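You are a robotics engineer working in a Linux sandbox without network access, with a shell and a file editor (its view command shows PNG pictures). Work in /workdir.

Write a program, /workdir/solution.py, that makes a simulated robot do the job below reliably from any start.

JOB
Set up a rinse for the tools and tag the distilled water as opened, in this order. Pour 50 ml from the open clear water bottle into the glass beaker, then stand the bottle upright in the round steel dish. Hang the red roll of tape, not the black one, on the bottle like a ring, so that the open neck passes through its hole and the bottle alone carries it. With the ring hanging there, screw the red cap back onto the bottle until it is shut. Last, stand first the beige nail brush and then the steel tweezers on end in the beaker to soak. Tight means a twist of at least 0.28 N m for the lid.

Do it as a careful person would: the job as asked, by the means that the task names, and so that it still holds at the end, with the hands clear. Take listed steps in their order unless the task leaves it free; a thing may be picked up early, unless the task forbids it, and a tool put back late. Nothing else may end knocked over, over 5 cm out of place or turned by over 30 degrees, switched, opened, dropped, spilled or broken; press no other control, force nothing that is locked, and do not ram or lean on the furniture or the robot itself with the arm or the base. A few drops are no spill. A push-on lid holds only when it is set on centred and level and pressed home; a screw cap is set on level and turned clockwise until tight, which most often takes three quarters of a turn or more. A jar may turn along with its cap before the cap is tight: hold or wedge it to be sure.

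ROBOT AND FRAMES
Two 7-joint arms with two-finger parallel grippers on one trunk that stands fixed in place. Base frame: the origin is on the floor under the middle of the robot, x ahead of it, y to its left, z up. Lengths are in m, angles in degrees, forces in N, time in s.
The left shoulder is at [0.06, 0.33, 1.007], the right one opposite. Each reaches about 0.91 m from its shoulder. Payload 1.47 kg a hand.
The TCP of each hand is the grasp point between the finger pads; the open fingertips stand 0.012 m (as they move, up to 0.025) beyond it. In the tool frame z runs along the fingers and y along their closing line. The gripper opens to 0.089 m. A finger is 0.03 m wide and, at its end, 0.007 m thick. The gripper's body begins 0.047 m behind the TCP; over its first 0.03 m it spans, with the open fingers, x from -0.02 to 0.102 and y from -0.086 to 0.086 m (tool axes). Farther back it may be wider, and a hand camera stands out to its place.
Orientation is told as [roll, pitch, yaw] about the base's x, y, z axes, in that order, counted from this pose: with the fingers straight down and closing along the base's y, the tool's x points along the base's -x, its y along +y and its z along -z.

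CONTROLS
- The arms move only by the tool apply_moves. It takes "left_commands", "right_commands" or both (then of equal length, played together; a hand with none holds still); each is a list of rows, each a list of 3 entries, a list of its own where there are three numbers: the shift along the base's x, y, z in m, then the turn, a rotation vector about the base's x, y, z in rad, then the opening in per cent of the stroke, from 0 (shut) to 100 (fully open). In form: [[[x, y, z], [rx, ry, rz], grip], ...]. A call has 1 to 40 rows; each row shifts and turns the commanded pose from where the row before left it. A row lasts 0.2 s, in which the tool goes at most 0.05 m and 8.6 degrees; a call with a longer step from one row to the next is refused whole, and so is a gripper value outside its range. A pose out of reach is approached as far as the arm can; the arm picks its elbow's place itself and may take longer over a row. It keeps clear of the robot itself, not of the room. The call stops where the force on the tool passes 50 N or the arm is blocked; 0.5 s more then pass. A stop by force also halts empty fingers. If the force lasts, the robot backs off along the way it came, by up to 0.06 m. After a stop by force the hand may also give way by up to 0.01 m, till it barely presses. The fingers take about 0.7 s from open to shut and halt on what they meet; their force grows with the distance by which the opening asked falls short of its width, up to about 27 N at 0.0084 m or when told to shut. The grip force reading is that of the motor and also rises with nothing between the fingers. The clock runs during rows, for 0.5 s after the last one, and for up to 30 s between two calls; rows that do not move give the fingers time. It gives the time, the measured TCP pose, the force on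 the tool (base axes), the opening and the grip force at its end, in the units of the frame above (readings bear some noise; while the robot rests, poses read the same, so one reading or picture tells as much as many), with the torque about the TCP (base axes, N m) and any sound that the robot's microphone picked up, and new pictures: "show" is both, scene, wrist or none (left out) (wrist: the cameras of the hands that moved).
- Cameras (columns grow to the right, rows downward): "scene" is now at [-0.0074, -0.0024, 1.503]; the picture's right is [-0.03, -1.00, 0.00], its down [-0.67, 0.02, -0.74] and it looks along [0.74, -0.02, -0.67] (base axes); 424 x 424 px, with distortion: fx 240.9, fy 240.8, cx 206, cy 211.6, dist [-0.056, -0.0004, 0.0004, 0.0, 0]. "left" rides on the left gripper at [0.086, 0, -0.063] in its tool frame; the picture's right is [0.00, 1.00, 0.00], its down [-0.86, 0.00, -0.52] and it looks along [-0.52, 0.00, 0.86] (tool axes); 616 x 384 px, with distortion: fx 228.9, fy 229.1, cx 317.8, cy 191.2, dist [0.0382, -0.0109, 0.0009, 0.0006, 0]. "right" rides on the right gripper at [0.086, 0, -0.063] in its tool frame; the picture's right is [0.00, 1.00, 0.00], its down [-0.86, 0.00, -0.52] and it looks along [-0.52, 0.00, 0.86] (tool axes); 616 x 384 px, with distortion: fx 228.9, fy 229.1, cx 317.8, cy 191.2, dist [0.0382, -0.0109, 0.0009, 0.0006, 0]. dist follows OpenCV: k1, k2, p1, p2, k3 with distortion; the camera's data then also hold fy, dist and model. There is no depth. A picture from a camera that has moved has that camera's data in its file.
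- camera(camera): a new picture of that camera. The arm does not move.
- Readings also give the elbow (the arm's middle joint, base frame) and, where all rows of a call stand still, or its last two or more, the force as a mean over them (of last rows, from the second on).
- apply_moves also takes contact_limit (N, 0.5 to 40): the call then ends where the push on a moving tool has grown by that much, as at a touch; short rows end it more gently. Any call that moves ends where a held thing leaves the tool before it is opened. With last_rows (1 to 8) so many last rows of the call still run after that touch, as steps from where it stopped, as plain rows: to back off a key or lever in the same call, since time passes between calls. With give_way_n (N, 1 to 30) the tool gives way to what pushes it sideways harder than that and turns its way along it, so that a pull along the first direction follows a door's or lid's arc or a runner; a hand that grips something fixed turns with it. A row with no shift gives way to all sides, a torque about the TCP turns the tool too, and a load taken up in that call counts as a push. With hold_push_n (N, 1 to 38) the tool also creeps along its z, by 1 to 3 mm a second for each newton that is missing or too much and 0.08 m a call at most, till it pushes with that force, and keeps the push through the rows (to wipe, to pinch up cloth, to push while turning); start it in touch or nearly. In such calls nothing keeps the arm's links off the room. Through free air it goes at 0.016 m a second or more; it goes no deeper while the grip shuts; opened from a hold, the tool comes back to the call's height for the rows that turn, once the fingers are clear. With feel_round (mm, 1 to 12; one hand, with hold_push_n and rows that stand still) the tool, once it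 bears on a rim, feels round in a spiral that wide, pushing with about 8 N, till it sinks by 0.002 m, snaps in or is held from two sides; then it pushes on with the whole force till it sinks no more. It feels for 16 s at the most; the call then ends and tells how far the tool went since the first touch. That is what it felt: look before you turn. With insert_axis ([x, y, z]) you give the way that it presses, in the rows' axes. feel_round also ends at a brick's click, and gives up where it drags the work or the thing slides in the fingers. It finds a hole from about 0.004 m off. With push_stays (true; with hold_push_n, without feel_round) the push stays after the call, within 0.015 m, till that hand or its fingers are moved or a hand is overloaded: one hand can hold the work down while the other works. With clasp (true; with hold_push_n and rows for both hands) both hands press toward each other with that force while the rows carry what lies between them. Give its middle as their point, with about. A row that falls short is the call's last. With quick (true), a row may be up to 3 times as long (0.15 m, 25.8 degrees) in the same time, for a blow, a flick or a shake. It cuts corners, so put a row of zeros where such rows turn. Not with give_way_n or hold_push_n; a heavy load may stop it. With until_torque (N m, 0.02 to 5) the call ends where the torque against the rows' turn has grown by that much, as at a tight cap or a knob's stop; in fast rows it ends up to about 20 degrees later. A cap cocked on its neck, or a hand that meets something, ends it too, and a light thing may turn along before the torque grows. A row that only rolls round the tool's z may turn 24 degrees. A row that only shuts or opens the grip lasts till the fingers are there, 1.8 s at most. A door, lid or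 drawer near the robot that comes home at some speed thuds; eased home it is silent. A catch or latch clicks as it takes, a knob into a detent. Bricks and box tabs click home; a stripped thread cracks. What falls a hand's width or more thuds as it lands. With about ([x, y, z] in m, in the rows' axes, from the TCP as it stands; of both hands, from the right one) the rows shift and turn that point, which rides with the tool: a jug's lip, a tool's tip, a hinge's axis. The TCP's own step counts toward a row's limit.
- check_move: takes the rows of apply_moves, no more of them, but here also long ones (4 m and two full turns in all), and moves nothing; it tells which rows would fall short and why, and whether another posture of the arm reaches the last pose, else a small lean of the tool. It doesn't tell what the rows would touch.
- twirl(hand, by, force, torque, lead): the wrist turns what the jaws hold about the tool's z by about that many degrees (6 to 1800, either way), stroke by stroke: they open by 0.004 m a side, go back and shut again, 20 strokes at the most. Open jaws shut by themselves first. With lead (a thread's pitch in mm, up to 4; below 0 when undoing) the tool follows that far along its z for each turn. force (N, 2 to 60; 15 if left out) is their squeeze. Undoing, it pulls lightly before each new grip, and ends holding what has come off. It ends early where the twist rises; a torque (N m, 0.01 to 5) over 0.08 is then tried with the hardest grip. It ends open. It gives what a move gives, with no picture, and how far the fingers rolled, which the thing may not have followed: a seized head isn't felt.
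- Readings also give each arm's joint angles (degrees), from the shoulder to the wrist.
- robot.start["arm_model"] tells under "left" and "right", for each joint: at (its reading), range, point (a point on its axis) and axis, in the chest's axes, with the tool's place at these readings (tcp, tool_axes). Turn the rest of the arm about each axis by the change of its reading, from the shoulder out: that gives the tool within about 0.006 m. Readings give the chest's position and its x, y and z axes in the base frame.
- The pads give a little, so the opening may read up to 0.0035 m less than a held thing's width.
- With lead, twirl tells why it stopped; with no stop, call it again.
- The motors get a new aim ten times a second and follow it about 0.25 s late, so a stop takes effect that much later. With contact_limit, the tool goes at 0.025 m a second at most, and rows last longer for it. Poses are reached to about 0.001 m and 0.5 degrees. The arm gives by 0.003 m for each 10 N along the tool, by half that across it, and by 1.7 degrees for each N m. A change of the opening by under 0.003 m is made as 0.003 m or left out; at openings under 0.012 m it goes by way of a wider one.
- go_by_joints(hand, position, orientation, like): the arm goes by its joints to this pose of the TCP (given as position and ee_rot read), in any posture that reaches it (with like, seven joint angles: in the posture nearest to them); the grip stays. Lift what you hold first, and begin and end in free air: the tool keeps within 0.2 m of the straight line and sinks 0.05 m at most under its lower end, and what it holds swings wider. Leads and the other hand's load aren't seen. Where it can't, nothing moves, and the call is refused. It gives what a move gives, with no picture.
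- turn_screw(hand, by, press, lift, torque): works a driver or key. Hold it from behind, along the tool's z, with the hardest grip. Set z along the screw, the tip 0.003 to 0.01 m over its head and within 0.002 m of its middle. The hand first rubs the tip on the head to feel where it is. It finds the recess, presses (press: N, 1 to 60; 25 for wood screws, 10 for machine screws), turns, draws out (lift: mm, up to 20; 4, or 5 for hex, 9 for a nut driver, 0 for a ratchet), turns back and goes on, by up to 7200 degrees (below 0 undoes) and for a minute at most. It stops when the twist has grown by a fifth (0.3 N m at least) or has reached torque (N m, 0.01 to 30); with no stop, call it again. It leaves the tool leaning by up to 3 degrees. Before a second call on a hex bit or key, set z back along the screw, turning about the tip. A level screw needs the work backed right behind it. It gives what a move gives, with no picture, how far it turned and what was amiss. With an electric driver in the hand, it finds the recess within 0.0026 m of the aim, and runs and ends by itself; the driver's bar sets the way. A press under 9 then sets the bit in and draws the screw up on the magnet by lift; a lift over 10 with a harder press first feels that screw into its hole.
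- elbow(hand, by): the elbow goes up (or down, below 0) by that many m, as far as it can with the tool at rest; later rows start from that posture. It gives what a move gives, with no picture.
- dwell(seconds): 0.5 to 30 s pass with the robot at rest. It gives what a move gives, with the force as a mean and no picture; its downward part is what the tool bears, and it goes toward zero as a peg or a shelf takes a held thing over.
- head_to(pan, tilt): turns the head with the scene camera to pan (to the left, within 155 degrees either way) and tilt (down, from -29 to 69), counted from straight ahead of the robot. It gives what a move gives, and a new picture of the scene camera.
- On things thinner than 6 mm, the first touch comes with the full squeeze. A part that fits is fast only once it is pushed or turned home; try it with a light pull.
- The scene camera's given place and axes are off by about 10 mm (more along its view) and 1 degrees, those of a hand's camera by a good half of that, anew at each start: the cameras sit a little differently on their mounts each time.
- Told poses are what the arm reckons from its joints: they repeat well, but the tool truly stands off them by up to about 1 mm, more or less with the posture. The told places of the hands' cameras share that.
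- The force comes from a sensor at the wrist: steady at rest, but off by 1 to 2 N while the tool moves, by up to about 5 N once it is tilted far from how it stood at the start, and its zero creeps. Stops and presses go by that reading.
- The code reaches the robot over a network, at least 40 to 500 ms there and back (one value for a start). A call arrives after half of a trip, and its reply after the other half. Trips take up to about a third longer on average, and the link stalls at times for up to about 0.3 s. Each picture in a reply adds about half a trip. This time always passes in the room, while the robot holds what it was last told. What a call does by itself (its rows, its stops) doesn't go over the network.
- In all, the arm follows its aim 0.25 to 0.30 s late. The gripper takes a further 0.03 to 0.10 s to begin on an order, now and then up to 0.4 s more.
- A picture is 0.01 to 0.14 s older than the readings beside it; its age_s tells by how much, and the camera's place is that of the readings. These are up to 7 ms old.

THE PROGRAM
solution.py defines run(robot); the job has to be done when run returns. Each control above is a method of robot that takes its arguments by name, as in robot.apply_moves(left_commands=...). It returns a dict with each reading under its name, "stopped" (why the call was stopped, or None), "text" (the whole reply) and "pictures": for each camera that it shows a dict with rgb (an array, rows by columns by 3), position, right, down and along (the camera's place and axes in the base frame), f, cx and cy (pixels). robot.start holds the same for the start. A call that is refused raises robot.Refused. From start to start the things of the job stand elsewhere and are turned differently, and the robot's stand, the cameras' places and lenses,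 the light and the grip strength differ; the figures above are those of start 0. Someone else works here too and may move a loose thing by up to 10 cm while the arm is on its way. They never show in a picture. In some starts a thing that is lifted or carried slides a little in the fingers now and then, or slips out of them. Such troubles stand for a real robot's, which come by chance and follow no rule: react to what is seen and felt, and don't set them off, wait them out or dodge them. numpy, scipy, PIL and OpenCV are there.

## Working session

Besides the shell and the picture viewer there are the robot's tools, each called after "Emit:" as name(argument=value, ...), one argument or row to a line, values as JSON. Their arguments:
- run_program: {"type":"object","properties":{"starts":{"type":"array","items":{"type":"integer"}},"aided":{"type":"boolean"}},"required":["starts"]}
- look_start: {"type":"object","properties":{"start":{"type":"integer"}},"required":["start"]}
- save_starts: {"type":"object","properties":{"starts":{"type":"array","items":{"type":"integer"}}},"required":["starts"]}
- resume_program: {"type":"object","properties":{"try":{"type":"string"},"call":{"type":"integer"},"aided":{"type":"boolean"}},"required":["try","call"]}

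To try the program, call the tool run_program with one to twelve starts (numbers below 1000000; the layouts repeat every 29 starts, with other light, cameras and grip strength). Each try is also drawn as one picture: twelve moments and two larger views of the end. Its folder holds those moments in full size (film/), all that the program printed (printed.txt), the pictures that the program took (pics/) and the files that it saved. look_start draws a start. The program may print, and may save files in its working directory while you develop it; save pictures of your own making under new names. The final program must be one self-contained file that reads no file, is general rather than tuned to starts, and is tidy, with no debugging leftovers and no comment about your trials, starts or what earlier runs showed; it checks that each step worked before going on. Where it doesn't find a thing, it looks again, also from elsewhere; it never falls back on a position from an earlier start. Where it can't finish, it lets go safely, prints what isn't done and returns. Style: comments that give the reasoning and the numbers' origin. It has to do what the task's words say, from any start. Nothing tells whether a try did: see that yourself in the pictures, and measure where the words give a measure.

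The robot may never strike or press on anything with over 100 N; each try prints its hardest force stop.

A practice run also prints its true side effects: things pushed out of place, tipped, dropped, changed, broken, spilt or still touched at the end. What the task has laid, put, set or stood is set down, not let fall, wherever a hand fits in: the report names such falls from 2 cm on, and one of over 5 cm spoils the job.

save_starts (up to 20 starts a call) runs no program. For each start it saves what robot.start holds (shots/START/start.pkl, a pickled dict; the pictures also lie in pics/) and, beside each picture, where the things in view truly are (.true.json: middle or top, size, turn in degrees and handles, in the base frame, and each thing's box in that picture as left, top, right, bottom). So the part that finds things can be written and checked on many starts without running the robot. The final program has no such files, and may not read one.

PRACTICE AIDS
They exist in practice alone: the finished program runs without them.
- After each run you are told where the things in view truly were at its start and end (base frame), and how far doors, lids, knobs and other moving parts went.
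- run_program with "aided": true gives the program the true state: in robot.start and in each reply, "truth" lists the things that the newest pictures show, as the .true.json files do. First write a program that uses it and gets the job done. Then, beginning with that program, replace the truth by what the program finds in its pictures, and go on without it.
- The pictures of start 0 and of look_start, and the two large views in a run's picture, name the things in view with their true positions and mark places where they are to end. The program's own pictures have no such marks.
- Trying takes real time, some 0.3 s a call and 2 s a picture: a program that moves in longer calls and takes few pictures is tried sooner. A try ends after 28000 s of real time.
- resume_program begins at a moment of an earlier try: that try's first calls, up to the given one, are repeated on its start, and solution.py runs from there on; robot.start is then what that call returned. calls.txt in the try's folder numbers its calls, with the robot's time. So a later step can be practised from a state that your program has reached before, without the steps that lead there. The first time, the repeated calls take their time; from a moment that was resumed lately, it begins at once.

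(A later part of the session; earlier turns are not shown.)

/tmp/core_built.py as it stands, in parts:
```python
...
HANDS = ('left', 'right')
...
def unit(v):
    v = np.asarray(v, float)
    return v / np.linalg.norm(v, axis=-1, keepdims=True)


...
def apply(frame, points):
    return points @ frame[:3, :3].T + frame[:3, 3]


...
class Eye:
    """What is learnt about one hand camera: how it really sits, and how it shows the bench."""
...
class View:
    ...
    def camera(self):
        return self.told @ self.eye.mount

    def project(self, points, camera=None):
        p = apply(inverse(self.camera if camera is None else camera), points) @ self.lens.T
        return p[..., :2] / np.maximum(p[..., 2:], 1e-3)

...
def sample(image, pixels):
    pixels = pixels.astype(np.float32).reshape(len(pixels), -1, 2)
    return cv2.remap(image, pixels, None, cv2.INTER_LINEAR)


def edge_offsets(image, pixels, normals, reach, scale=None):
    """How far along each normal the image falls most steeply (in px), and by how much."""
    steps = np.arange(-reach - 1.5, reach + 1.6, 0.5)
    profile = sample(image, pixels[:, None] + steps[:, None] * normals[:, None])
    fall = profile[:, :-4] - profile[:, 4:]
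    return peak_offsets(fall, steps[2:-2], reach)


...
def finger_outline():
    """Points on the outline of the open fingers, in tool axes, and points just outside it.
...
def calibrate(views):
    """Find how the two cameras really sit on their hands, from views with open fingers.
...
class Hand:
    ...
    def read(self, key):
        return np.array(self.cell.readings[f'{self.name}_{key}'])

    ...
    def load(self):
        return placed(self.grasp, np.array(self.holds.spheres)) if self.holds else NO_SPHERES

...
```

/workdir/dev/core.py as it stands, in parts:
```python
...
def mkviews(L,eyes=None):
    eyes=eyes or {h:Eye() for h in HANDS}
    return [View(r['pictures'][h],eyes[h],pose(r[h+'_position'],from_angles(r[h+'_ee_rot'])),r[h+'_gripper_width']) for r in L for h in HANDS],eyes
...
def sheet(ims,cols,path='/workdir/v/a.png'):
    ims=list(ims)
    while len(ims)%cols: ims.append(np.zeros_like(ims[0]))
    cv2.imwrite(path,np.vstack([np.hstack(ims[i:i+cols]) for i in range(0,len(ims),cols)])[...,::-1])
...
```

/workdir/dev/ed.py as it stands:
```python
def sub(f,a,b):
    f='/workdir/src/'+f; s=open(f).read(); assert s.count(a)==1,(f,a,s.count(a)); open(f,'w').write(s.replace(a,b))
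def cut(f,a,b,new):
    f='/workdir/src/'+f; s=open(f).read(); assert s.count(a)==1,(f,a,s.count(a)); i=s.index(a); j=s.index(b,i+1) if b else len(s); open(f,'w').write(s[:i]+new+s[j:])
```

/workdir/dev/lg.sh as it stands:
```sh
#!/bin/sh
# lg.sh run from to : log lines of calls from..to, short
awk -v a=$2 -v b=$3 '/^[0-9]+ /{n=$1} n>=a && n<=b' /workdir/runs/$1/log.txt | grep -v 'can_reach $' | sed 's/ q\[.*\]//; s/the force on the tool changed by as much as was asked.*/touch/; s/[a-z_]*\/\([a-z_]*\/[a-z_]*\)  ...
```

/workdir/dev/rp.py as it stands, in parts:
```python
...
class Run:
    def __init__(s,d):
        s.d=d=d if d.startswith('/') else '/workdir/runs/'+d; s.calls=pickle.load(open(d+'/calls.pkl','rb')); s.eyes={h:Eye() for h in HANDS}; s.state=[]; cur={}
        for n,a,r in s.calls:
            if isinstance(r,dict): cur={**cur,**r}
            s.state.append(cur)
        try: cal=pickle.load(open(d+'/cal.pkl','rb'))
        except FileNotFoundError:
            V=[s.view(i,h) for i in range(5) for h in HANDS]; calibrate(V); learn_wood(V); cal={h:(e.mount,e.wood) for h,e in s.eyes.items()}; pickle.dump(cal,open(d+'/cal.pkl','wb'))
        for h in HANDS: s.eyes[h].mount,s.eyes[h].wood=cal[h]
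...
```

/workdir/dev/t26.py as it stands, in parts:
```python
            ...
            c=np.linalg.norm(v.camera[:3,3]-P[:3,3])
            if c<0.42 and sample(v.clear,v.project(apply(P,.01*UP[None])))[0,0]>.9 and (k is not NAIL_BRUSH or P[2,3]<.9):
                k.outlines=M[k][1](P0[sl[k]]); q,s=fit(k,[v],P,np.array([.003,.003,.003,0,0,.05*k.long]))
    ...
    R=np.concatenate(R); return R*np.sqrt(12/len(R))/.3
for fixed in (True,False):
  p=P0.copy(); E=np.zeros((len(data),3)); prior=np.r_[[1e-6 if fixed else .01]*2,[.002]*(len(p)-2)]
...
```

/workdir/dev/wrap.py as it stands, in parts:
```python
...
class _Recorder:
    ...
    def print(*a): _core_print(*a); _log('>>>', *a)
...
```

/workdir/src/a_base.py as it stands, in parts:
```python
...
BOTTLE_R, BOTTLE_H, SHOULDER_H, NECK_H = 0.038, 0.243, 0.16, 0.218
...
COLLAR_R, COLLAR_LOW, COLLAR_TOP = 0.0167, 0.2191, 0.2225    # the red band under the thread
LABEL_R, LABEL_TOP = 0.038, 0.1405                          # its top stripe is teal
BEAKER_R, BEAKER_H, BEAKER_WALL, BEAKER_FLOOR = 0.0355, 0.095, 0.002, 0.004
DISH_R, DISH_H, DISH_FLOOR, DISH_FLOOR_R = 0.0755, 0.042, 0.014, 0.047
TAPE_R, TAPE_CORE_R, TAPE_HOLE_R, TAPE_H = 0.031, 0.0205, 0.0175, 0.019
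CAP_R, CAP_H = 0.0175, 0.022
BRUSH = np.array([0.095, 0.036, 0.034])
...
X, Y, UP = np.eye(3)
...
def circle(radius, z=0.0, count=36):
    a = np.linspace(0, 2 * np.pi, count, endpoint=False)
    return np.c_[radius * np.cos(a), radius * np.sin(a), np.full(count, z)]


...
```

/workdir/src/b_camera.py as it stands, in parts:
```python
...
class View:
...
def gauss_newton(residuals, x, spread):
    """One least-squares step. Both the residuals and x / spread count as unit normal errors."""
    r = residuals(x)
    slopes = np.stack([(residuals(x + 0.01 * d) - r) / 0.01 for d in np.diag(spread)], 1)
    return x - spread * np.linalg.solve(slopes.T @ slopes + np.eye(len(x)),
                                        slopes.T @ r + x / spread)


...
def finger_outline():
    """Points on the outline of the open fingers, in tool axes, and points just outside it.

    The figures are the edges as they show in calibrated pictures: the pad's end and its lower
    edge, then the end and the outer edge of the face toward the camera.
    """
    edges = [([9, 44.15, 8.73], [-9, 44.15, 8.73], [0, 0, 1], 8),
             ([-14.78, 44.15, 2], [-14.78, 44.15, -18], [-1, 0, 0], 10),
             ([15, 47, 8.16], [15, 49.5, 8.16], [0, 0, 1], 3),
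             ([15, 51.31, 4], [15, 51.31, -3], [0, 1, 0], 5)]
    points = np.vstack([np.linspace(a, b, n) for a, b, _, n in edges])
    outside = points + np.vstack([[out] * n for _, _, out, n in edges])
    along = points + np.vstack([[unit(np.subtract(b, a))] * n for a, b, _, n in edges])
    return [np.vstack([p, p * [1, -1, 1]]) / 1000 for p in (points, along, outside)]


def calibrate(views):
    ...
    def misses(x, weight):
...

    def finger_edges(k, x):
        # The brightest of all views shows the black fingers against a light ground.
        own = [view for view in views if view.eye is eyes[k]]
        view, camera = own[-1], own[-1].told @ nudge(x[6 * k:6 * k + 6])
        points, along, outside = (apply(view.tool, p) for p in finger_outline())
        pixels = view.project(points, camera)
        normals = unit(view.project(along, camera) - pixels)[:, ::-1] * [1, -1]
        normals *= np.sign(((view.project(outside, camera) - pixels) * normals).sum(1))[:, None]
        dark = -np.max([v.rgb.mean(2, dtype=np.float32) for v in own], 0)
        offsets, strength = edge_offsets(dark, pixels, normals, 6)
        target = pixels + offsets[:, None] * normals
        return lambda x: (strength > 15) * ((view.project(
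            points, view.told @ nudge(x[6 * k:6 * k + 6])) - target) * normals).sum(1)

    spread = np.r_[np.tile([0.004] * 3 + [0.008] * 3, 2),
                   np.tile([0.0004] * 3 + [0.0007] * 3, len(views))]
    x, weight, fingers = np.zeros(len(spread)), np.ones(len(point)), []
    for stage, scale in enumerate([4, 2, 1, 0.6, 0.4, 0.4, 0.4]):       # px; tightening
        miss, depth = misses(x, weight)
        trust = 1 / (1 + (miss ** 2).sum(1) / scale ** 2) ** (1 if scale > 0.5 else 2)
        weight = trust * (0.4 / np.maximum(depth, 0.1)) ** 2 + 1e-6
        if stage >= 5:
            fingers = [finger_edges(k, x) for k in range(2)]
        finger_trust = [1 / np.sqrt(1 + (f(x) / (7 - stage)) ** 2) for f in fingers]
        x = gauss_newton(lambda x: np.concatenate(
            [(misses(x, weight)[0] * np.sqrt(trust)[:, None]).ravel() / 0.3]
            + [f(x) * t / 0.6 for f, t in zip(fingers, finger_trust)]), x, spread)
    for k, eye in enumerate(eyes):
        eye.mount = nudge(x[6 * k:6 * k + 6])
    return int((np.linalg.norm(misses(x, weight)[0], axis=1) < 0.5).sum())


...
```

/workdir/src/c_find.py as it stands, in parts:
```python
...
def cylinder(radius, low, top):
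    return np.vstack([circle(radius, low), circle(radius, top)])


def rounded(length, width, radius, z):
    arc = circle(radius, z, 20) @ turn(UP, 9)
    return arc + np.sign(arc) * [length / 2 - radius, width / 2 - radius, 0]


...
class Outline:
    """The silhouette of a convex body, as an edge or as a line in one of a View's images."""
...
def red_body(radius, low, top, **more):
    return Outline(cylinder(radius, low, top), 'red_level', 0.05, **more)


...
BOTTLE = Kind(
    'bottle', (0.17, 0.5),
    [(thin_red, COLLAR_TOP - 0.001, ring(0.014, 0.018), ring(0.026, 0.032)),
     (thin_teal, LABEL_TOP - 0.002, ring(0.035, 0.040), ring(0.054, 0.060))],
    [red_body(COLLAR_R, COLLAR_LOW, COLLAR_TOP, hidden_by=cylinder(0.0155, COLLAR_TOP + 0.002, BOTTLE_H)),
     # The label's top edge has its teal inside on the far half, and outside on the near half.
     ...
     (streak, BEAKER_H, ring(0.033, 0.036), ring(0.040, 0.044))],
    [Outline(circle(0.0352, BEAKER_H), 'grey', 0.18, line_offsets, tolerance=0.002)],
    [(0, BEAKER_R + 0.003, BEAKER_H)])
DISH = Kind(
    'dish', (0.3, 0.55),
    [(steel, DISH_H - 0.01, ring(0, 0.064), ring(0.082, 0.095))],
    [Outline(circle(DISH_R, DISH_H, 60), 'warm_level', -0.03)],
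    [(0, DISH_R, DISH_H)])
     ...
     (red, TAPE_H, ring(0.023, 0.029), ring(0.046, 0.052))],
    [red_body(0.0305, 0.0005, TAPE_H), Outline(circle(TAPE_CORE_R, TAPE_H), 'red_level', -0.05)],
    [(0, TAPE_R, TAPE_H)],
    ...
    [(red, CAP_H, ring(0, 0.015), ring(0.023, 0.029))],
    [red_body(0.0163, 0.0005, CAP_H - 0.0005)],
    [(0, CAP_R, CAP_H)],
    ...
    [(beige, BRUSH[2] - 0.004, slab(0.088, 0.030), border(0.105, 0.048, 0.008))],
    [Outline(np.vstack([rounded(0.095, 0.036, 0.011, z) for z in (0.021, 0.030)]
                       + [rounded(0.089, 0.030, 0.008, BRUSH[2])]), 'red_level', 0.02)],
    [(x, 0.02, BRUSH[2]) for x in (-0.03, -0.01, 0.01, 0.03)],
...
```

```bash
cd /workdir/dev; export OMP_NUM_THREADS=1 OPENBLAS_NUM_THREADS=1; python3 - <<'E'
from ed import *
cut('b_camera.py',"    edges = [([9, 44.15","    points = np.vstack([np.linspace","""    edges = [([9.5, 44.15, 11.4], [-8.5, 44.15, 11.4], [0, 0, 1], 8),
             ([-14.3, 44.15, 4.5], [-14.3, 44.15, -15.5], [-1, 0, 0], 10),
             ([15.5, 47, 10.85], [15.5, 49.5, 10.85], [0, 0, 1], 3),
             ([15.5, 51.31, 6.5], [15.5, 51.31, -0.5], [0, 1, 0], 5)]
""")
E
rm -f ../runs/*/cal.pkl /tmp/J.pkl; python3 t26.py | tail -42
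```

```text
{'left': [array([ 0.48,  0.29, -0.9 ,  0.33,  0.17,  0.77]), array([0.2 , 0.07, 0.33, 0.12, 0.1 , 0.65])], 'right': [array([ 0.  , -0.89, -0.49, -0.55,  0.2 ,  0.64]), array([ 0.08, -0.57,  0.63, -0.2 ,  0.24,  0.52])]}
175 {'red tape': 60, 'cap': 52, 'nail brush': 17, 'beaker': 15, 'dish': 31}
cost 2946 delta [0. 0.] +- [0. 0.]
  red tape [30.61  0.44 19.14 20.32]
      0 18 [ 0.46 -0.19  0.11] [0.32 0.94 0.44]
      0.15 27 [-0.31  0.02 -0.06] [0.87 0.62 0.62]
      0.25 15 [ 0.22 -0.43  0.16] [0.69 0.48 0.38]
  cap [16.11  0.39 20.16 15.45 16.69]
      0 21 [ 1.   -0.07 -0.37] [0.77 0.63 0.67]
      0.15 7 [ 0.45 -0.26 -0.33] [0.47 0.77 0.54]
      0.25 24 [-0.37 -0.57  0.76] [1.06 0.9  0.88]
  nail brush [93.98 35.29 12.58 17.06 31.27  2.23]
      0 2 [-0.42  2.57  0.32] [0.23 0.16 0.06]
      0.15 10 [ 0.01 -1.86  0.36] [0.83 1.63 0.51]
      0.25 5 [-0.8  -1.43 -0.43] [0.51 1.82 0.49]
  beaker [34.31 93.89]
      0.15 5 [-0.74 -1.45  0.12] [1.17 0.76 0.69]
      0.25 10 [-1.54 -0.79  0.38] [1.15 1.59 1.06]
  dish [75.55 42.11]
      0.15 1 [-1.48 -0.14  0.66] [0. 0. 0.]
      0.25 30 [-0.21  0.06  0.17] [0.58 1.21 1.23]
cost 2938 delta [ 0.39 -0.28] +- [0.12 0.18]
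  red tape [30.65  0.7  19.41 20.34]
      0 18 [ 0.51 -0.06  0.06] [0.32 0.93 0.45]
      0.15 27 [-0.22  0.14 -0.03] [0.88 0.62 0.62]
      0.25 15 [ 0.28 -0.42  0.18] [0.68 0.43 0.4 ]
  cap [16.14  0.36 20.16 15.53 16.73]
      0 21 [ 0.95  0.06 -0.56] [0.77 0.62 0.67]
      0.15 7 [ 0.43 -0.13 -0.34] [0.46 0.77 0.52]
      0.25 24 [-0.28 -0.56  0.8 ] [1.05 0.93 0.86]
  nail brush [94.12 35.35 12.59 16.94 31.3   2.22]
      0 2 [-0.19  2.56  0.29] [0.23 0.16 0.07]
      0.15 10 [ 0.04 -1.88  0.32] [0.82 1.63 0.5 ]
      0.25 5 [-0.66 -1.42 -0.33] [0.51 1.82 0.47]
  beaker [34.35 93.98]
      0.15 5 [-0.5  -1.49  0.06] [1.08 0.68 0.65]
      0.25 10 [-1.32 -0.74  0.39] [1.15 1.52 1.09]
  dish [75.61 42.28]
      0.15 1 [-1.58 -0.06  0.53] [0. 0. 0.]
      0.25 30 [-0.14  0.13  0.17] [0.58 1.18 1.22]
```

```bash
cd /workdir/dev; export OMP_NUM_THREADS=1 OPENBLAS_NUM_THREADS=1; cat > t27.py <<'E'
# how well do the fingers fit after the calibration?
from rp import *
def fingers(own):
    view=own[-1]; points,along,outside=(apply(view.tool,p) for p in finger_outline()); px=view.project(points)
    n=unit(view.project(along)-px)[:,::-1]*[1,-1]; n*=np.sign(((view.project(outside)-px)*n).sum(1))[:,None]
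    o,s=edge_offsets(-np.max([v.rgb.mean(2,dtype=np.float32) for v in own],0),px,n,6)
    return np.array([np.median(g) for g in np.split(o,np.cumsum([8,10,3,5,8,10,3]))])
S=[]
for f in sorted(glob.glob('/workdir/runs/006*/log.pkl')): S.append((f[-10:-8],lambda f=f:mkviews(pickle.load(open(f,'rb')))[0]))
for d in sorted(glob.glob('/workdir/runs/01[01]*')):
    def g(d=d):
        r=Run.__new__(Run); r.d=d; r.calls=pickle.load(open(d+'/calls.pkl','rb')); r.eyes={h:Eye() for h in HANDS}; r.state=[c[2] for c in r.calls[:5]]
        return [r.view(i,h) for i in range(5) for h in HANDS]
    S.append((d[-3:],g))
A=[]
for n,g in S:
    V=g(); c=calibrate(V)
    for k in range(2):
        m=V[k].eye.mount; A.append(fingers(V[k::2])); print(n,c,k,m[:3,3]*1000,np.degrees(Rotation.from_matrix(m[:3,:3]).as_rotvec()),A[-1].round(1))
print(np.median(A,0),np.std(A,0))
E
time python3 t27.py
```

```text
29 1190 0 [-0.32 -1.18 -2.5 ] [0.02 0.5  0.4 ] [ 0.  -0.1 -0.   0.1 -0.2  0.3 -0.2  0.1]
29 1190 1 [-2.38  4.77 -1.06] [ 0.28 -0.32  0.56] [-0.  -0.7  0.5  0.3  0.1 -0.2  0.2 -0.1]
30 1230 0 [ 1.83  0.07 -6.41] [-0.78  0.47  0.22] [-0.5  0.  -1.   0.2 -0.7  0.3 -0.7 -0. ]
30 1230 1 [-3.27 -3.26  3.93] [-0.26  0.12 -0.22] [-1.  -0.7 -1.9 -1.2  4.8 -0.7 -1.4 -5.8]
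31 1726 0 [ 1.18  0.97 10.45] [-0.02 -0.56 -0.59] [ 0.1 -0.2 -0.4  0.  -0.2  0.  -0.2  0. ]
31 1726 1 [-2.18 -0.99 11.63] [ 0.19  0.35 -0.39] [-0.3 -0.3 -0.3 -0.1  0.1 -0.2  0.1 -0.1]
32 1750 0 [ 3.42 -4.02  1.36] [-0.02 -0.24  0.52] [-0.2 -0.1 -0.1  0.  -0.2 -0.  -0.  -0. ]
32 1750 1 [-0.92 -7.95 -0.08] [-0.41  0.3  -0.46] [-0.2 -0.2  0.1 -0.1  0.1 -0.   0.  -0.1]
33 1583 0 [ 0.29 -0.78 -2.6 ] [ 0.13 -0.45  0.15] [-0.4 -0.1 -0.9 -0.4 -0.   0.5 -0.7 -0.8]
33 1583 1 [-2.1   1.14  6.64] [-0.38 -0.45 -0.34] [-3.8 -0.8 -4.9 -0.5 -0.1  3.1 -5.  -4.1]
34 1321 0 [-1.56 -1.28  0.86] [ 0.57 -0.66  0.58] [ 0.   0.1 -0.2  0.1 -0.3 -0.  -0.2  0.1]
34 1321 1 [-3.49 -3.7  -0.46] [-0.46  0.06 -0.43] [-1.1  0.  -1.3  0.3 -0.5  0.2 -1.  -0. ]
35 1298 0 [ 3.44 -3.62 -0.22] [-0.26 -0.08 -0.11] [ 0.2 -0.  -0.1  0.1 -0.   0.2  0.   0.1]
35 1298 1 [ 4.72 -1.67 14.04] [-0.42  0.45  0.06] [-2.5 -0.6 -3.1 -0.4 -0.8  1.9 -3.5 -2.3]
36 1199 0 [0.95 1.09 2.47] [ 0.17 -0.22 -0.48] [-0.  -0.1 -0.2 -0.  -0.1 -0.   0.1  0.1]
36 1199 1 [-10.51  -0.99   6.55] [-0.61 -0.38 -0.43] [-0.1  0.2 -0.3  0.3 -0.1 -0.   0.3  0. ]
37 1258 0 [ 2.81  3.45 -7.39] [-0.12 -0.54  0.17] [-0.1  0.  -0.4 -0.1  0.  -0.   0.1  0.1]
37 1258 1 [-2.9   4.36  0.11] [-0.29  0.47 -0.12] [-0.  -0.1  0.   0.2 -0.1 -0.  -0.1  0. ]
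38 1514 0 [ 2.21 -0.02  9.64] [-0.23 -0.46  0.41] [ 0.1 -0.1 -0.2  0.  -0.1  0.1 -0.1  0.1]
38 1514 1 [-3.31 -2.75 -5.3 ] [ 0.49 -0.48  0.32] [-0.3 -0.1  0.  -0.   0.  -0.1 -0.2 -0. ]
39 1305 0 [-0.42 -1.7  -2.66] [0.   0.05 0.33] [ 0.1 -0.1 -0.1 -0.1 -0.1  0.1 -0.3  0. ]
39 1305 1 [8.49 1.24 0.38] [-0.15 -0.87 -0.26] [ 0.4 -0.3  0.6  0.1 -0.6  0.3 -0.7  0.1]
40 1148 0 [-2.11  1.77 -4.31] [-0.08  0.82  0.35] [ 0.  -0.  -0.1  0.3 -0.1  0.1 -0.3  0.1]
40 1148 1 [-1.1  -0.81 -0.77] [-0.36 -0.13 -0.05] [-0.1  0.1 -0.   0.2  0.2 -0.   0.1  0.1]
101 1251 0 [ 8.29 -6.8   5.5 ] [0.2  0.21 0.05] [-0.3  0.  -0.1  0.  -0.1  0.  -0.3  0.1]
101 1251 1 [1.41 1.44 3.11] [-0.5   0.65 -0.5 ] [ 0.  -0.  -0.3 -0.   0.2  0.   0.1  0.1]
109 1530 0 [-2.23 -2.8   5.79] [0.02 0.08 0.25] [-0.3  0.  -0.5  0.1 -0.3  0.2 -0.3 -0. ]
109 1530 1 [-0.89 -4.3  -2.48] [-0.05 -0.67 -0.3 ] [-0.1  0.1 -0.   0.1  0.1  0.  -0.1  0.1]
113 1087 0 [ 4.05 -0.8  -3.72] [-0.62  0.4   0.16] [ 0.2 -0.  -0.   0.1 -0.   0.1 -0.4  0.1]
113 1087 1 [-1.77 -2.92 10.66] [-0.19  0.69  0.22] [-1.9 -1.  -0.7  1.4 -0.2  0.4 -0.9 -0. ]
116 1353 0 [4.75 4.15 2.66] [ 0.1  -0.21 -0.1 ] [ 0.  -0.2 -0.1 -0.2 -0.1 -0.1  0.3 -0.1]
116 1353 1 [-5.69 -1.3  12.78] [ 0.05  0.27 -0.28] [-0.2 -0.1 -0.3  0.  -0.  -0.2 -0.3 -0.2]
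205 1078 0 [-5.31  5.95 21.49] [-0.7  -0.45  0.64] [ 0.1  0.2 -0.4  0.6 -0.   0.2 -0.   0.2]
205 1078 1 [-2.18  6.12 -0.93] [ 0.33 -0.16 -0.2 ] [-0.  -0.2 -0.1 -0.   0.1 -0.2 -0.1 -0.1]
206 1419 0 [ 4.04  1.27 -1.05] [ 0.08 -0.19 -0.18] [-0.  -0.  -0.1 -0.2  0.   0.1 -0.   0.1]
206 1419 1 [ 3.11 -6.29 -0.31] [ 0.42  0.7  -0.13] [-0.3  0.   0.  -0.1 -0.  -0.   0.2  0.1]
207 1566 0 [-4.8   0.33  5.36] [-0.18 -0.15  0.09] [-0.2 -0.3 -0.1  0.  -0.1  0.1 -0.1 -0.3]
207 1566 1 [-2.97  0.59  2.58] [0.15 0.35 0.27] [-0.1 -0.1 -0.   0.1  0.1 -0.1 -0.  -0. ]
208 1445 0 [ 0.09 -0.7  -3.64] [ 0.42  0.21 -0.02] [-0.1 -0.3 -0.  -0.3 -0.  -0.2  0.  -0.1]
208 1445 1 [-0.18  2.96 -0.08] [-0.51  0.38  0.36] [-0.1 -0.  -0.3 -0.   0.1 -0.1  0.3 -0.1]
[-0.08 -0.06 -0.12  0.01 -0.05  0.03 -0.09  0.  ] [0.78 0.26 0.95 0.35 0.79 0.59 0.97 1.16]
real	0m40.657s
user	0m43.216s
sys	0m2.763s
```

```bash
cd /workdir/dev; export OMP_NUM_THREADS=1 OPENBLAS_NUM_THREADS=1; python3 - <<'E'
from ed import *
sub('b_camera.py',"    def finger_edges(k, x):","    def finger_edges(k, x, reach):")
sub('b_camera.py',"edge_offsets(dark, pixels, normals, 6)","edge_offsets(dark, pixels, normals, reach)")
sub('b_camera.py',"""        return lambda x: (strength > 15) * ((view.project(""","""        trust = (strength > 15) / np.sqrt(1 + (offsets / (0.4 * reach)) ** 2)
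        return lambda x: trust * ((view.project(""")
cut('b_camera.py',"    x, weight, fingers = np.zeros","    for k, eye in enumerate(eyes):","""    x, weight = np.zeros(len(spread)), np.ones(len(point))
    # Each round tolerates less (px). The fingers join in once they are near enough to be found.
    for scale, reach in ((4, 0), (2, 0), (1, 14), (1, 9), (0.6, 5), (0.4, 3), (0.4, 3), (0.4, 3)):
        miss, depth = misses(x, weight)
        trust = 1 / (1 + (miss ** 2).sum(1) / scale ** 2) ** (1 if scale > 0.5 else 2)
        weight = trust * (0.4 / np.maximum(depth, 0.1)) ** 2 + 1e-6
        fingers = [finger_edges(k, x, reach) for k in range(2) if reach]
        x = gauss_newton(lambda x: np.concatenate(
            [(misses(x, weight)[0] * np.sqrt(trust)[:, None]).ravel()] + [f(x) for f in fingers]) / 0.3,
            x, spread)
""")
E
python3 t27.py
```

```text
29 1181 0 [-0.29 -1.26 -2.43] [0.   0.51 0.46] [ 0.1 -0.  -0.   0.1 -0.1  0.2  0.1  0.2]
29 1181 1 [-2.48  5.09 -1.03] [ 0.35 -0.3   0.59] [ 0.1 -0.2  0.  -0.2 -0.  -0.2 -0.  -0.1]
30 1219 0 [ 1.8  -0.29 -5.98] [-0.82  0.48  0.27] [ 0.   0.1 -0.2  0.2 -0.1  0.1  0.1  0.1]
30 1219 1 [-7.05 -3.31  6.16] [-0.28  0.32 -0.21] [ 0.   0.  -0.2  0.1  0.   0.1  0.3  0.1]
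31 1726 0 [ 1.17  0.94 10.51] [-0.02 -0.54 -0.56] [ 0.2 -0.2 -0.4  0.  -0.1  0.  -0.2  0.1]
31 1726 1 [-2.27 -0.94 11.71] [ 0.23  0.37 -0.42] [-0.1 -0.2 -0.2 -0.2  0.1 -0.2  0.1 -0.1]
32 1743 0 [ 3.4  -4.06  1.5 ] [-0.03 -0.24  0.52] [-0.  -0.   0.  -0.1 -0.  -0.   0.1 -0. ]
32 1743 1 [-0.99 -7.9  -0.03] [-0.4   0.31 -0.47] [-0.  -0.1  0.1 -0.2  0.1 -0.  -0.  -0.1]
33 1590 0 [ 0.23 -1.15 -2.59] [ 0.13 -0.45  0.21] [ 0.  -0.1 -0.1 -0.1 -0.  -0.   0.2 -0. ]
33 1590 1 [-2.99 -0.87  7.3 ] [-0.48 -0.42 -0.29] [-0.  -0.1 -0.  -0.1  0.  -0.1 -0.  -0.1]
34 1313 0 [-1.56 -1.29  0.92] [ 0.58 -0.64  0.58] [ 0.   0.  -0.1  0.2 -0.1  0.1 -0.1  0.1]
34 1313 1 [-3.63 -4.14  0.22] [-0.51  0.08 -0.48] [-0.1  0.1 -0.3  0.2  0.1  0.1  0.   0.1]
35 1297 0 [ 3.47 -3.61 -0.25] [-0.24 -0.08 -0.07] [ 0.1 -0.  -0.1  0.1 -0.   0.1  0.1  0.1]
35 1297 1 [ 4.27 -2.9  14.64] [-0.5   0.46  0.08] [-0.1 -0.1  0.1 -0.2  0.1 -0.  -0.   0. ]
36 1199 0 [0.89 1.1  2.51] [ 0.17 -0.2  -0.51] [ 0.  -0.1 -0.1 -0.  -0.1  0.   0.   0.1]
36 1199 1 [-10.59  -1.     6.59] [-0.62 -0.36 -0.47] [-0.   0.2 -0.3  0.3 -0.1  0.   0.1  0. ]
37 1258 0 [ 2.78  3.41 -7.34] [-0.14 -0.54  0.15] [-0.  -0.  -0.3 -0.1  0.  -0.   0.1  0.1]
37 1258 1 [-2.93  4.37  0.17] [-0.3   0.48 -0.12] [ 0.   0.  -0.   0.1 -0.   0.  -0.1 -0. ]
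38 1517 0 [ 2.2  -0.03  9.65] [-0.23 -0.45  0.42] [ 0.1 -0.  -0.2  0.  -0.   0.1 -0.   0.1]
38 1517 1 [-3.33 -2.75 -5.26] [ 0.5  -0.47  0.31] [-0.1 -0.1  0.1 -0.   0.  -0.1 -0.1 -0. ]
39 1306 0 [-0.29 -1.87 -2.6 ] [-0.07  0.04  0.43] [ 0.  -0.  -0.2 -0.  -0.1  0.1 -0.   0. ]
39 1306 1 [8.63 1.31 0.46] [-0.12 -0.86 -0.1 ] [ 0.3 -0.2  0.4 -0.  -0.2  0.3 -0.2  0.1]
40 1145 0 [-2.13  1.75 -4.25] [-0.08  0.83  0.36] [ 0.   0.  -0.   0.2 -0.   0.1 -0.1  0.1]
40 1145 1 [-1.13 -0.77 -0.8 ] [-0.35 -0.13 -0.07] [-0.1  0.1 -0.1  0.2  0.1 -0.  -0.   0.1]
101 1243 0 [ 8.22 -6.85  5.58] [0.2  0.22 0.03] [-0.1  0.   0.  -0.  -0.   0.  -0.1  0.1]
101 1243 1 [1.34 1.42 3.12] [-0.51  0.67 -0.53] [ 0.1 -0.1 -0.3 -0.   0.1  0.   0.1  0.1]
109 1531 0 [-2.26 -2.96  5.97] [-0.01  0.09  0.26] [ 0.   0.  -0.1  0.1 -0.1  0.1 -0.1  0.1]
109 1531 1 [-0.9  -4.3  -2.46] [-0.04 -0.68 -0.31] [-0.   0.1  0.   0.1  0.1 -0.  -0.   0.1]
113 1082 0 [ 4.06 -0.78 -3.74] [-0.6   0.41  0.18] [ 0.2 -0.  -0.   0.1  0.   0.  -0.3  0.1]
113 1082 1 [-2.19 -3.05 11.47] [-0.21  0.73  0.19] [-0.1  0.  -0.1  0.1  0.1 -0.  -0.2  0.1]
116 1358 0 [4.78 4.2  2.67] [ 0.12 -0.21 -0.09] [ 0.  -0.2 -0.2 -0.2 -0.  -0.1  0.1 -0.2]
116 1358 1 [-5.71 -1.3  12.88] [ 0.06  0.27 -0.27] [ 0.  -0.   0.2 -0.2  0.1 -0.2 -0.2 -0.2]
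205 1080 0 [-5.33  5.93 21.52] [-0.72 -0.44  0.64] [ 0.1  0.2 -0.4  0.6  0.   0.2 -0.   0.2]
205 1080 1 [-2.22  6.15 -0.9 ] [ 0.34 -0.15 -0.21] [-0.  -0.1 -0.1 -0.   0.1 -0.2 -0.1 -0.2]
206 1422 0 [ 4.04  1.23 -1.03] [ 0.08 -0.2  -0.2 ] [ 0.  -0.  -0.1 -0.1  0.   0.  -0.   0.1]
206 1422 1 [ 3.1  -6.33 -0.25] [ 0.4   0.69 -0.16] [-0.1  0.   0.1 -0.1 -0.   0.   0.1  0.1]
207 1565 0 [-4.87  0.24  5.44] [-0.19 -0.13  0.09] [-0.  -0.2 -0.1 -0.  -0.1 -0.   0.3 -0.1]
207 1565 1 [-3.02  0.65  2.62] [0.18 0.36 0.27] [ 0.  -0.1 -0.  -0.1  0.  -0.1 -0.2  0. ]
208 1443 0 [ 0.06 -0.65 -3.63] [ 0.44  0.22 -0.03] [ 0.  -0.3 -0.  -0.3 -0.  -0.2  0.  -0.1]
208 1443 1 [-0.22  2.97 -0.07] [-0.5   0.38  0.33] [-0.   0.  -0.1 -0.   0.1 -0.1  0.3 -0.1]
[ 0.02 -0.03 -0.07 -0.02 -0.01  0.01 -0.02  0.06] [0.09 0.11 0.16 0.16 0.07 0.11 0.14 0.1 ]
```

```bash
cd /workdir/dev; export OMP_NUM_THREADS=1 OPENBLAS_NUM_THREADS=1; python3 - <<'E'
from ed import *
sub('b_camera.py',"np.tile([0.004] * 3 + [0.008] * 3, 2),","np.tile([0.004, 0.004, 0.008] + [0.008] * 3, 2),")
E
rm -f ../runs/*/cal.pkl /tmp/J.pkl; python3 t26.py | tail -42 | awk 'NR<=2||NR>20'; python3 t24.py cap
```

```text
{'left': [array([-0.01, -0.89, -0.5 , -0.39,  0.09, -0.06]), array([ 0.02, -0.53,  0.86, -0.18, -0.15,  0.02])], 'right': [array([ 0.03, -0.89, -0.49, -0.42, -0.19,  0.09]), array([-0.01, -0.53,  0.86, -0.19,  0.1 , -0.01])]}
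177 {'red tape': 60, 'cap': 53, 'nail brush': 17, 'beaker': 15, 'dish': 32}
      0.25 31 [-0.19  0.06  0.18] [0.6  1.2  1.22]
cost 2978 delta [ 0.08 -0.38] +- [0.09 0.14]
  red tape [30.65  0.59 19.32 20.34]
      0 18 [ 0.44 -0.2   0.04] [0.33 0.94 0.46]
      0.15 27 [-0.3   0.01 -0.06] [0.89 0.62 0.62]
      0.25 15 [ 0.16 -0.5   0.13] [0.7  0.42 0.45]
  cap [16.15  0.36 20.09 15.51 16.7 ]
      0 21 [ 0.96 -0.08 -0.55] [0.78 0.62 0.67]
      0.15 7 [ 0.42 -0.28 -0.38] [0.46 0.75 0.53]
      0.25 25 [-0.33 -0.56  0.72] [1.04 0.93 0.83]
  nail brush [94.18 35.36 12.64 17.16 31.29  2.11]
      0 2 [-0.46  2.56  0.19] [0.23 0.16 0.08]
      0.15 10 [-0.06 -1.87  0.19] [0.83 1.63 0.48]
      0.25 5 [-0.83 -1.42 -0.41] [0.52 1.83 0.45]
  beaker [34.35 94.02]
      0.15 5 [-0.76 -1.49 -0.07] [1.08 0.67 0.64]
      0.25 10 [-1.53 -0.74  0.32] [1.17 1.55 1.08]
  dish [75.6 42.2]
      0.15 1 [-1.65 -0.17  0.47] [0. 0. 0.]
      0.25 31 [-0.22  0.05  0.11] [0.6  1.15 1.2 ]
24
[16.12 -0.03 20.72 15.13 17.05] 0.22343689910473538
[16.08 -0.03 20.82 15.14 17.05] 0.21941801315959628
[16.07 -0.05 20.84 15.13 17.05] 0.21695548741911957
205/146 1.00 lean 0.0 d0.07 [-0.31 -0.49 -0.  ]
205/149 held 1.00 lean 1.4 d0.03 [-0.01 -0.46 -0.51]
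205/151 held 1.00 lean 0.3 d0.03 [-0.82 -0.51  0.17]
205/163 held 0.88 lean 1.6 d0.03 [ 0.3   0.09 -0.28]
206/132 1.00 lean 0.0 d0.07 [0.89 0.31 0.  ]
206/135 held 0.87 lean 0.1 d0.03 [-0.04  0.29  0.94]
206/137 held 1.00 lean 0.7 d0.03 [-0.29  0.74  0.45]
206/140 held 0.92 lean 0.5 d0.03 [-0.47  0.99  0.94]
206/147 held 0.92 lean 0.5 d0.03 [0.21 0.69 0.92]
206/149 held 0.84 lean 0.5 d0.03 [0.77 1.13 0.59]
207/127 1.00 lean 0.0 d0.07 [-0.43 -1.15 -0.  ]
207/130 held 0.94 lean 1.5 d0.03 [-0.6  -1.11  0.87]
207/132 held 1.00 lean 1.9 d0.03 [-1.23 -0.73  1.13]
207/144 held 0.87 lean 1.4 d0.03 [ 1.26 -0.97 -0.58]
207/152 held 0.98 lean 1.2 d0.03 [ 1.44 -0.69 -0.36]
207/159 held 0.96 lean 1.1 d0.03 [ 1.6  -0.58 -0.46]
207/161 held 0.80 lean 1.6 d0.03 [ 1.02 -1.02  0.05]
208/126 0.98 lean 0.0 d0.07 [-0.07  0.55  0.  ]
208/129 held 0.87 lean 0.0 d0.03 [-0.79  0.71  0.84]
208/131 held 0.98 lean 1.4 d0.03 [-1.34  0.38  0.48]
208/134 held 1.00 lean 1.6 d0.03 [ 0.63 -0.17 -1.01]
208/141 held 1.00 lean 1.6 d0.03 [ 0.33  0.12 -1.1 ]
208/143 held 0.79 lean 0.4 d0.03 [ 0.03  0.13 -0.27]
208/160 held 0.77 lean 1.0 d0.03 [-1.    0.07  0.07]
```

```bash
cd /workdir/dev; export OMP_NUM_THREADS=1 OPENBLAS_NUM_THREADS=1; python3 - <<'E'
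from ed import *
sub('c_find.py',"[red_body(0.0305, 0.0005, TAPE_H),","[red_body(0.0306, 0.0005, TAPE_H),")
sub('c_find.py',"[red_body(0.0163, 0.0005, CAP_H - 0.0005)],","[Outline(np.vstack([circle(0.017), circle(0.0161, 0.0208), circle(0.0151, CAP_H)]), 'red_level', 0.05)],")
sub('c_find.py',"""[rounded(0.095, 0.036, 0.011, z) for z in (0.021, 0.030)]
                       + [rounded(0.089, 0.030, 0.008, BRUSH[2])])""","""[rounded(0.0942, 0.0354, 0.0126, z) for z in (0.017, 0.031)]
                       + [rounded(0.09, 0.0312, 0.0105, BRUSH[2])])""")
sub('c_find.py',"circle(0.0352, BEAKER_H)","circle(0.0346, BEAKER_H - 0.0007)")
sub('a_base.py',"0.031, 0.0205, 0.0175","0.031, 0.0203, 0.0175")
s=open('t26.py').read()
s=s.replace("   DISH:(","   BOTTLE:([COLLAR_R,COLLAR_LOW,COLLAR_TOP,LABEL_R,LABEL_TOP],lambda p:[red_body(*p[:3],hidden_by=cylinder(0.0155,COLLAR_TOP+.002,BOTTLE_H))]+[Outline(circle(p[3],p[4],60),'red_level',side*.02,hidden_by=cylinder(LABEL_R,LABEL_TOP+side*.005,LABEL_TOP+side*.03)) for side in (-1,1)]),\n   DISH:(")
s=s.replace("if c<0.42 and sample(v.clear,v.project(apply(P,.01*UP[None])))","if k is BOTTLE: c=np.linalg.norm(v.camera[:3,3]-P[:3,3]-.18*UP)\n            if c<0.42 and not(k is BOTTLE and i>120) and sample(v.clear,v.project(apply(P,(.14 if k is BOTTLE else .01)*UP[None])))").replace("s<.75","s<(.5 if k is BOTTLE else .75)").replace("for fixed in (True,False)","for fixed in (True,)")
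open('t26.py','w').write(s)
E
python3 t26.py | grep -A4 bottle; cd ..; W=170 dev/lg.sh 011_start205 176 240 | grep -v 'TRUE bottle\|TRUE red'
```

```text
227 {'red tape': 60, 'cap': 53, 'nail brush': 17, 'beaker': 15, 'bottle': 50, 'dish': 32}
cost 4455 delta [ 0. -0.] +- [0. 0.]
  red tape [30.61  0.41 19.11 20.32]
      0 18 [ 0.47 -0.2   0.12] [0.33 0.95 0.46]
      0.15 27 [-0.3   0.01 -0.06] [0.87 0.62 0.63]
--
  bottle [ 16.99 218.45 221.85  37.61 140.13]
      0 16 [-0.3  -0.27  1.52] [1.05 0.93 1.34]
      0.15 14 [ 0.01 -0.5   0.15] [1.16 1.12 1.07]
      0.25 20 [ 0.08 -0.37 -0.07] [0.6  0.9  0.67]
  dish [75.55 42.06]
176 272.8 soak_brush/soak/go/swing r (385.3,86.0,1070.7) x^65.5 w88.7 F[-0.8,-0.9,-2.3]
177 275.6 soak_brush/soak/go/swing r (422.9,-50.4,1119.9) x^50.2 w88.7 F[-0.3,-1.2,0.7]
179 278.0 soak_brush/soak/go/move r (423.0,-49.1,909.3) x^49.8 w59.5 F[-0.7,-1.3,1.1]
180 0.0 soak_brush/reach_for/look right
      fit nail brush 0.96 at (523.0,-68.7,767.0) lean 0.0 d(-3.5,-1.0,-0.0) err (-2.0,-1.7,-0.0)
181 280.0 soak_brush/reach_for/move r (450.7,-56.7,822.6) x^49.8 w59.5 F[-0.9,-1.3,1.0]
182 0.0 soak_brush/reach_for/look right
      fit nail brush 1.00 at (523.3,-69.3,767.0) lean 0.0 d(0.2,-0.5,-0.0) err (-1.7,-2.3,-0.0)
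183 283.1 soak_brush/reach_for/touch r (476.8,-60.8,780.7) x^50.0 w59.5 F[-0.7,-1.3,0.9]
184 285.0 soak_brush/soak/seize/move r (476.9,-60.8,780.9) x^50.0 w36.0 F[-0.8,-1.7,2.8]
185 0.0 soak_brush/lift/look right
      fit nail brush 0.99 at (523.2,-70.2,767.1) lean 0.7 d(0.2,-0.9,0.1) err (-1.8,-2.2,0.1)
186 287.1 soak_brush/soak/back_out/move r (476.3,-61.2,900.1) x^50.3 w36.0 F[-0.6,-1.4,0.2]
187 0.0 soak_brush/lift/look right
      TRUE nail brush (525.0,-68.0,767.0) -> (525.0,-68.0,886.0) yaw -9.0 tilt 0
      fit nail brush 1.00 at (522.7,-70.4,885.9) lean 1.1 d(0.4,0.3,-0.2) err (-2.3,-2.4,-0.1)
189 294.5 soak_brush/go/move r (590.7,-79.0,969.9) x^141.7 w36.0 F[-1.1,-1.6,1.1]
190 0.0 soak/look right
      TRUE nail brush (525.0,-68.0,886.0) -> (605.0,-83.0,921.0) yaw -19.0 tilt 92
      fit nail brush 0.91 at (605.4,-84.2,923.1) lean 90.7 d(-0.4,-1.6,0.2) err (0.4,-1.2,2.1)
      fit beaker 0.91 at (643.0,-93.9,845.0) lean 0.0 d(5.6,0.3,0.0) err (3.0,-1.9,-0.0)
191 296.1 soak/move r (634.1,-90.8,958.1) x^141.0 w36.0 F[-1.0,-1.5,1.3]
192 0.0 soak/look right
      TRUE nail brush (605.0,-83.0,921.0) -> (647.0,-95.0,909.0) yaw -3.0 tilt 91
      fit nail brush 0.91 at (647.5,-95.4,911.4) lean 91.1 d(-0.8,0.2,0.5) err (0.5,-0.4,2.4)
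193 302.7 soak/touch r (636.7,-90.6,858.4) x^140.1 w36.0 F[-1.3,-1.6,2.0] STOP stopped in row 28 (right hand): touch
194 0.0 soak/look right
      TRUE nail brush (647.0,-95.0,909.0) -> (650.0,-94.0,809.0) yaw -62.0 tilt 90
      fit nail brush 0.86 at (650.6,-95.1,812.4) lean 95.6 d(1.1,0.1,2.6) err (0.6,-1.1,3.4)
195 304.4 soak_brush/release/move r (636.7,-90.4,858.5) x^140.1 w41.5 F[-0.8,-1.0,1.6]
196 306.5 soak_brush/back_out/move r (592.8,-75.9,956.9) x^140.1 w42.0 F[-0.8,-1.7,1.4]
198 310.5 soak_brush/soak/go/move r (643.8,-122.9,951.4) x^64.5 w88.7 F[-0.4,-0.7,-1.3]
199 0.0 soak_brush/watch/look right
      TRUE nail brush (650.0,-94.0,809.0) -> (648.0,-95.0,801.0) yaw 177.0 tilt 90
201 315.9 soak_tweezers/soak/go/move r (569.5,-387.4,896.5) x^90.2 w34.8 F[-0.2,0.0,-0.2]
202 0.0 soak_tweezers/reach_for/look right
      fit tweezers 0.76 at (518.1,-319.9,754.5) lean 0.0 d(-2.4,-1.7,0.0) err (-17.9,20.1,0.5)
>>> stand the tweezers in the beaker: the tweezers has moved
203 317.2 back_out/move r (569.6,-387.3,896.6) x^90.1 w34.8 F[-0.1,-0.1,-0.4]
205 318.5 soak_tweezers/soak/go/move r (549.3,-363.0,897.2) x^90.1 w34.8 F[-0.3,0.1,-0.3]
206 0.0 soak_tweezers/reach_for/look right
      fit tweezers 0.28 at (534.9,-344.2,754.5) lean 0.0 d(-0.6,-0.4,0.0) err (-1.1,-4.2,0.5)
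      cand tweezers [0.73, 0.51, 0.41]
      fit tweezers 0.45 at (533.8,-344.4,754.5) lean 0.0 d(-0.8,-0.6,0.0) err (-2.2,-4.4,0.5)
      fit tweezers 0.79 at (516.2,-316.9,754.5) lean 0.0 d(0.3,0.2,0.0) err (-19.8,23.1,0.5)
207 320.7 soak_tweezers/reach_for/move r (548.0,-361.5,807.1) x^90.0 w34.8 F[-0.3,-0.1,-0.4]
208 0.0 soak_tweezers/reach_for/look right
      fit tweezers 0.38 at (533.5,-342.1,754.5) lean 0.0 d(-0.4,-0.3,-0.0) err (-2.5,-2.1,0.5)
      cand tweezers [0.81, 0.57, 0.47]
      fit tweezers 0.45 at (533.0,-342.2,754.5) lean 0.0 d(-0.2,-0.2,-0.0) err (-3.0,-2.2,0.5)
      fit tweezers 0.45 at (532.5,-340.8,754.5) lean 0.0 d(1.0,0.6,0.0) err (-3.5,-0.8,0.5)
      fit tweezers 0.44 at (543.3,-356.5,754.5) lean 0.0 d(0.2,0.1,-0.0) err (7.3,-16.5,0.5)
>>> stand the tweezers in the beaker: the tweezers is not where it was
209 323.0 back_out/move r (549.0,-362.5,897.0) x^90.0 w34.8 F[-0.2,-0.2,-0.6]
211 325.4 soak_tweezers/soak/where/go/move r (516.6,-303.6,996.6) x^64.9 w88.5 F[-0.4,0.3,0.8]
212 0.0 soak_tweezers/soak/watch/look right
      cand tweezers [0.68, 0.48, 0.44]
      fit tweezers 0.72 at (533.8,-339.8,754.5) lean 0.0 d(0.2,0.1,-0.0) err (-2.2,0.2,0.5)
      fit tweezers 0.41 at (717.0,-415.4,754.5) lean 0.0 d(0.4,-3.6,-0.0) err (181.0,-75.4,0.5)
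214 328.8 soak_tweezers/soak/go/move r (565.7,-382.9,896.7) x^90.1 w35.2 F[-0.1,-0.1,0.0]
215 0.0 soak_tweezers/reach_for/look right
      fit tweezers 0.43 at (534.5,-342.4,754.5) lean 0.0 d(-0.7,-0.5,-0.0) err (-1.5,-2.4,0.5)
      cand tweezers [0.7, 0.45, 0.4]
      fit tweezers 0.53 at (533.4,-342.9,754.5) lean 0.0 d(-0.5,-0.4,-0.0) err (-2.6,-2.9,0.5)
>>> stand the tweezers in the beaker: the tweezers is not where it was
216 330.2 back_out/move r (565.6,-383.1,896.8) x^90.0 w35.2 F[-0.1,0.1,-0.3]
218 332.7 soak_tweezers/soak/where/go/move r (533.7,-324.8,996.6) x^65.2 w88.7 F[-0.3,0.5,1.0]
219 0.0 soak_tweezers/soak/watch/look right
      cand tweezers [0.59, 0.48, 0.44]
      fit tweezers 0.77 at (534.0,-338.9,754.5) lean 0.0 d(-0.2,-0.1,0.0) err (-2.0,1.1,0.5)
      fit tweezers 0.33 at (716.9,-414.6,754.5) lean 0.0 d(0.3,-2.7,-0.0) err (180.9,-74.6,0.5)
221 336.1 soak_tweezers/soak/go/move r (566.3,-382.5,896.9) x^89.9 w34.8 F[-0.2,0.1,-0.4]
222 0.0 soak_tweezers/reach_for/look right
      fit tweezers 0.49 at (536.5,-342.6,754.5) lean 0.0 d(-0.2,-0.1,-0.0) err (0.5,-2.6,0.5)
      cand tweezers [0.65, 0.43, 0.38]
      fit tweezers 0.37 at (536.2,-343.6,754.5) lean 0.0 d(0.0,0.0,0.0) err (0.2,-3.6,0.5)
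223 338.4 soak_tweezers/reach_for/move r (569.2,-384.2,806.0) x^90.0 w34.8 F[-0.2,0.0,-0.2]
224 0.0 soak_tweezers/reach_for/look right
      fit tweezers 0.51 at (534.7,-342.1,754.5) lean 0.0 d(-0.8,-0.7,-0.0) err (-1.3,-2.1,0.5)
      cand tweezers [0.81, 0.51, 0.48]
      fit tweezers 0.38 at (534.2,-342.2,754.5) lean 0.0 d(-0.2,-0.1,-0.0) err (-1.8,-2.2,0.5)
      fit tweezers 0.45 at (517.9,-318.7,754.5) lean 0.0 d(-1.4,-0.8,0.0) err (-18.1,21.3,0.5)
      fit tweezers 0.42 at (549.8,-365.0,754.5) lean 0.0 d(-0.3,-0.2,0.0) err (13.8,-25.0,0.5)
225 341.1 soak_tweezers/reach_for/touch r (569.5,-384.2,778.0) x^90.0 w34.8 F[-0.2,-0.2,-0.4]
226 342.4 soak_tweezers/soak/seize/move r (569.5,-384.2,778.0) x^90.0 w4.0 F[-0.3,-0.1,-0.4]
227 0.0 soak_tweezers/lift/look right
228 344.6 soak_tweezers/soak/back_out/move r (568.7,-384.4,898.1) x^90.0 w4.0 F[-0.1,0.1,-0.4]
229 0.0 soak_tweezers/lift/look right
      TRUE tweezers (536.0,-340.0,754.0) -> (535.0,-340.0,874.0) yaw 128.0 tilt 0
231 349.4 soak_tweezers/go/move r (492.3,-80.2,978.2) x^0.1 w4.0 F[-3.0,-2.3,3.2]
232 0.0 soak/look right
      TRUE tweezers (535.0,-340.0,874.0) -> (511.0,-95.0,923.0) yaw 17.0 tilt 90
      fit beaker 0.24 at (638.3,-94.4,845.0) lean 0.0 d(-4.7,-0.5,-0.0) err (-1.7,-1.4,-0.0)
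      cand beaker [0.3, 0.22, 0.21]
      fit beaker 0.46 at (633.7,-95.3,845.0) lean 0.0 d(-1.3,0.7,-0.0) err (-6.3,-2.3,-0.0)
>>> stand the tweezers in the beaker: the beaker is not where it was
>>> not done: stand the tweezers in the beaker; take the hands away
```

```bash
cd /workdir/dev; export OMP_NUM_THREADS=1 OPENBLAS_NUM_THREADS=1; python3 - <<'E'
from rp import *
r=Run('011_start205'); ims=[]
for i in (199,202,208,227,229,232):
    im=r.view(i).rgb.copy(); cv2.putText(im,str(i),(5,15),0,.5,(255,255,0)); ims.append(im)
sheet(ims,2)
E
```

```text
(no output)
```

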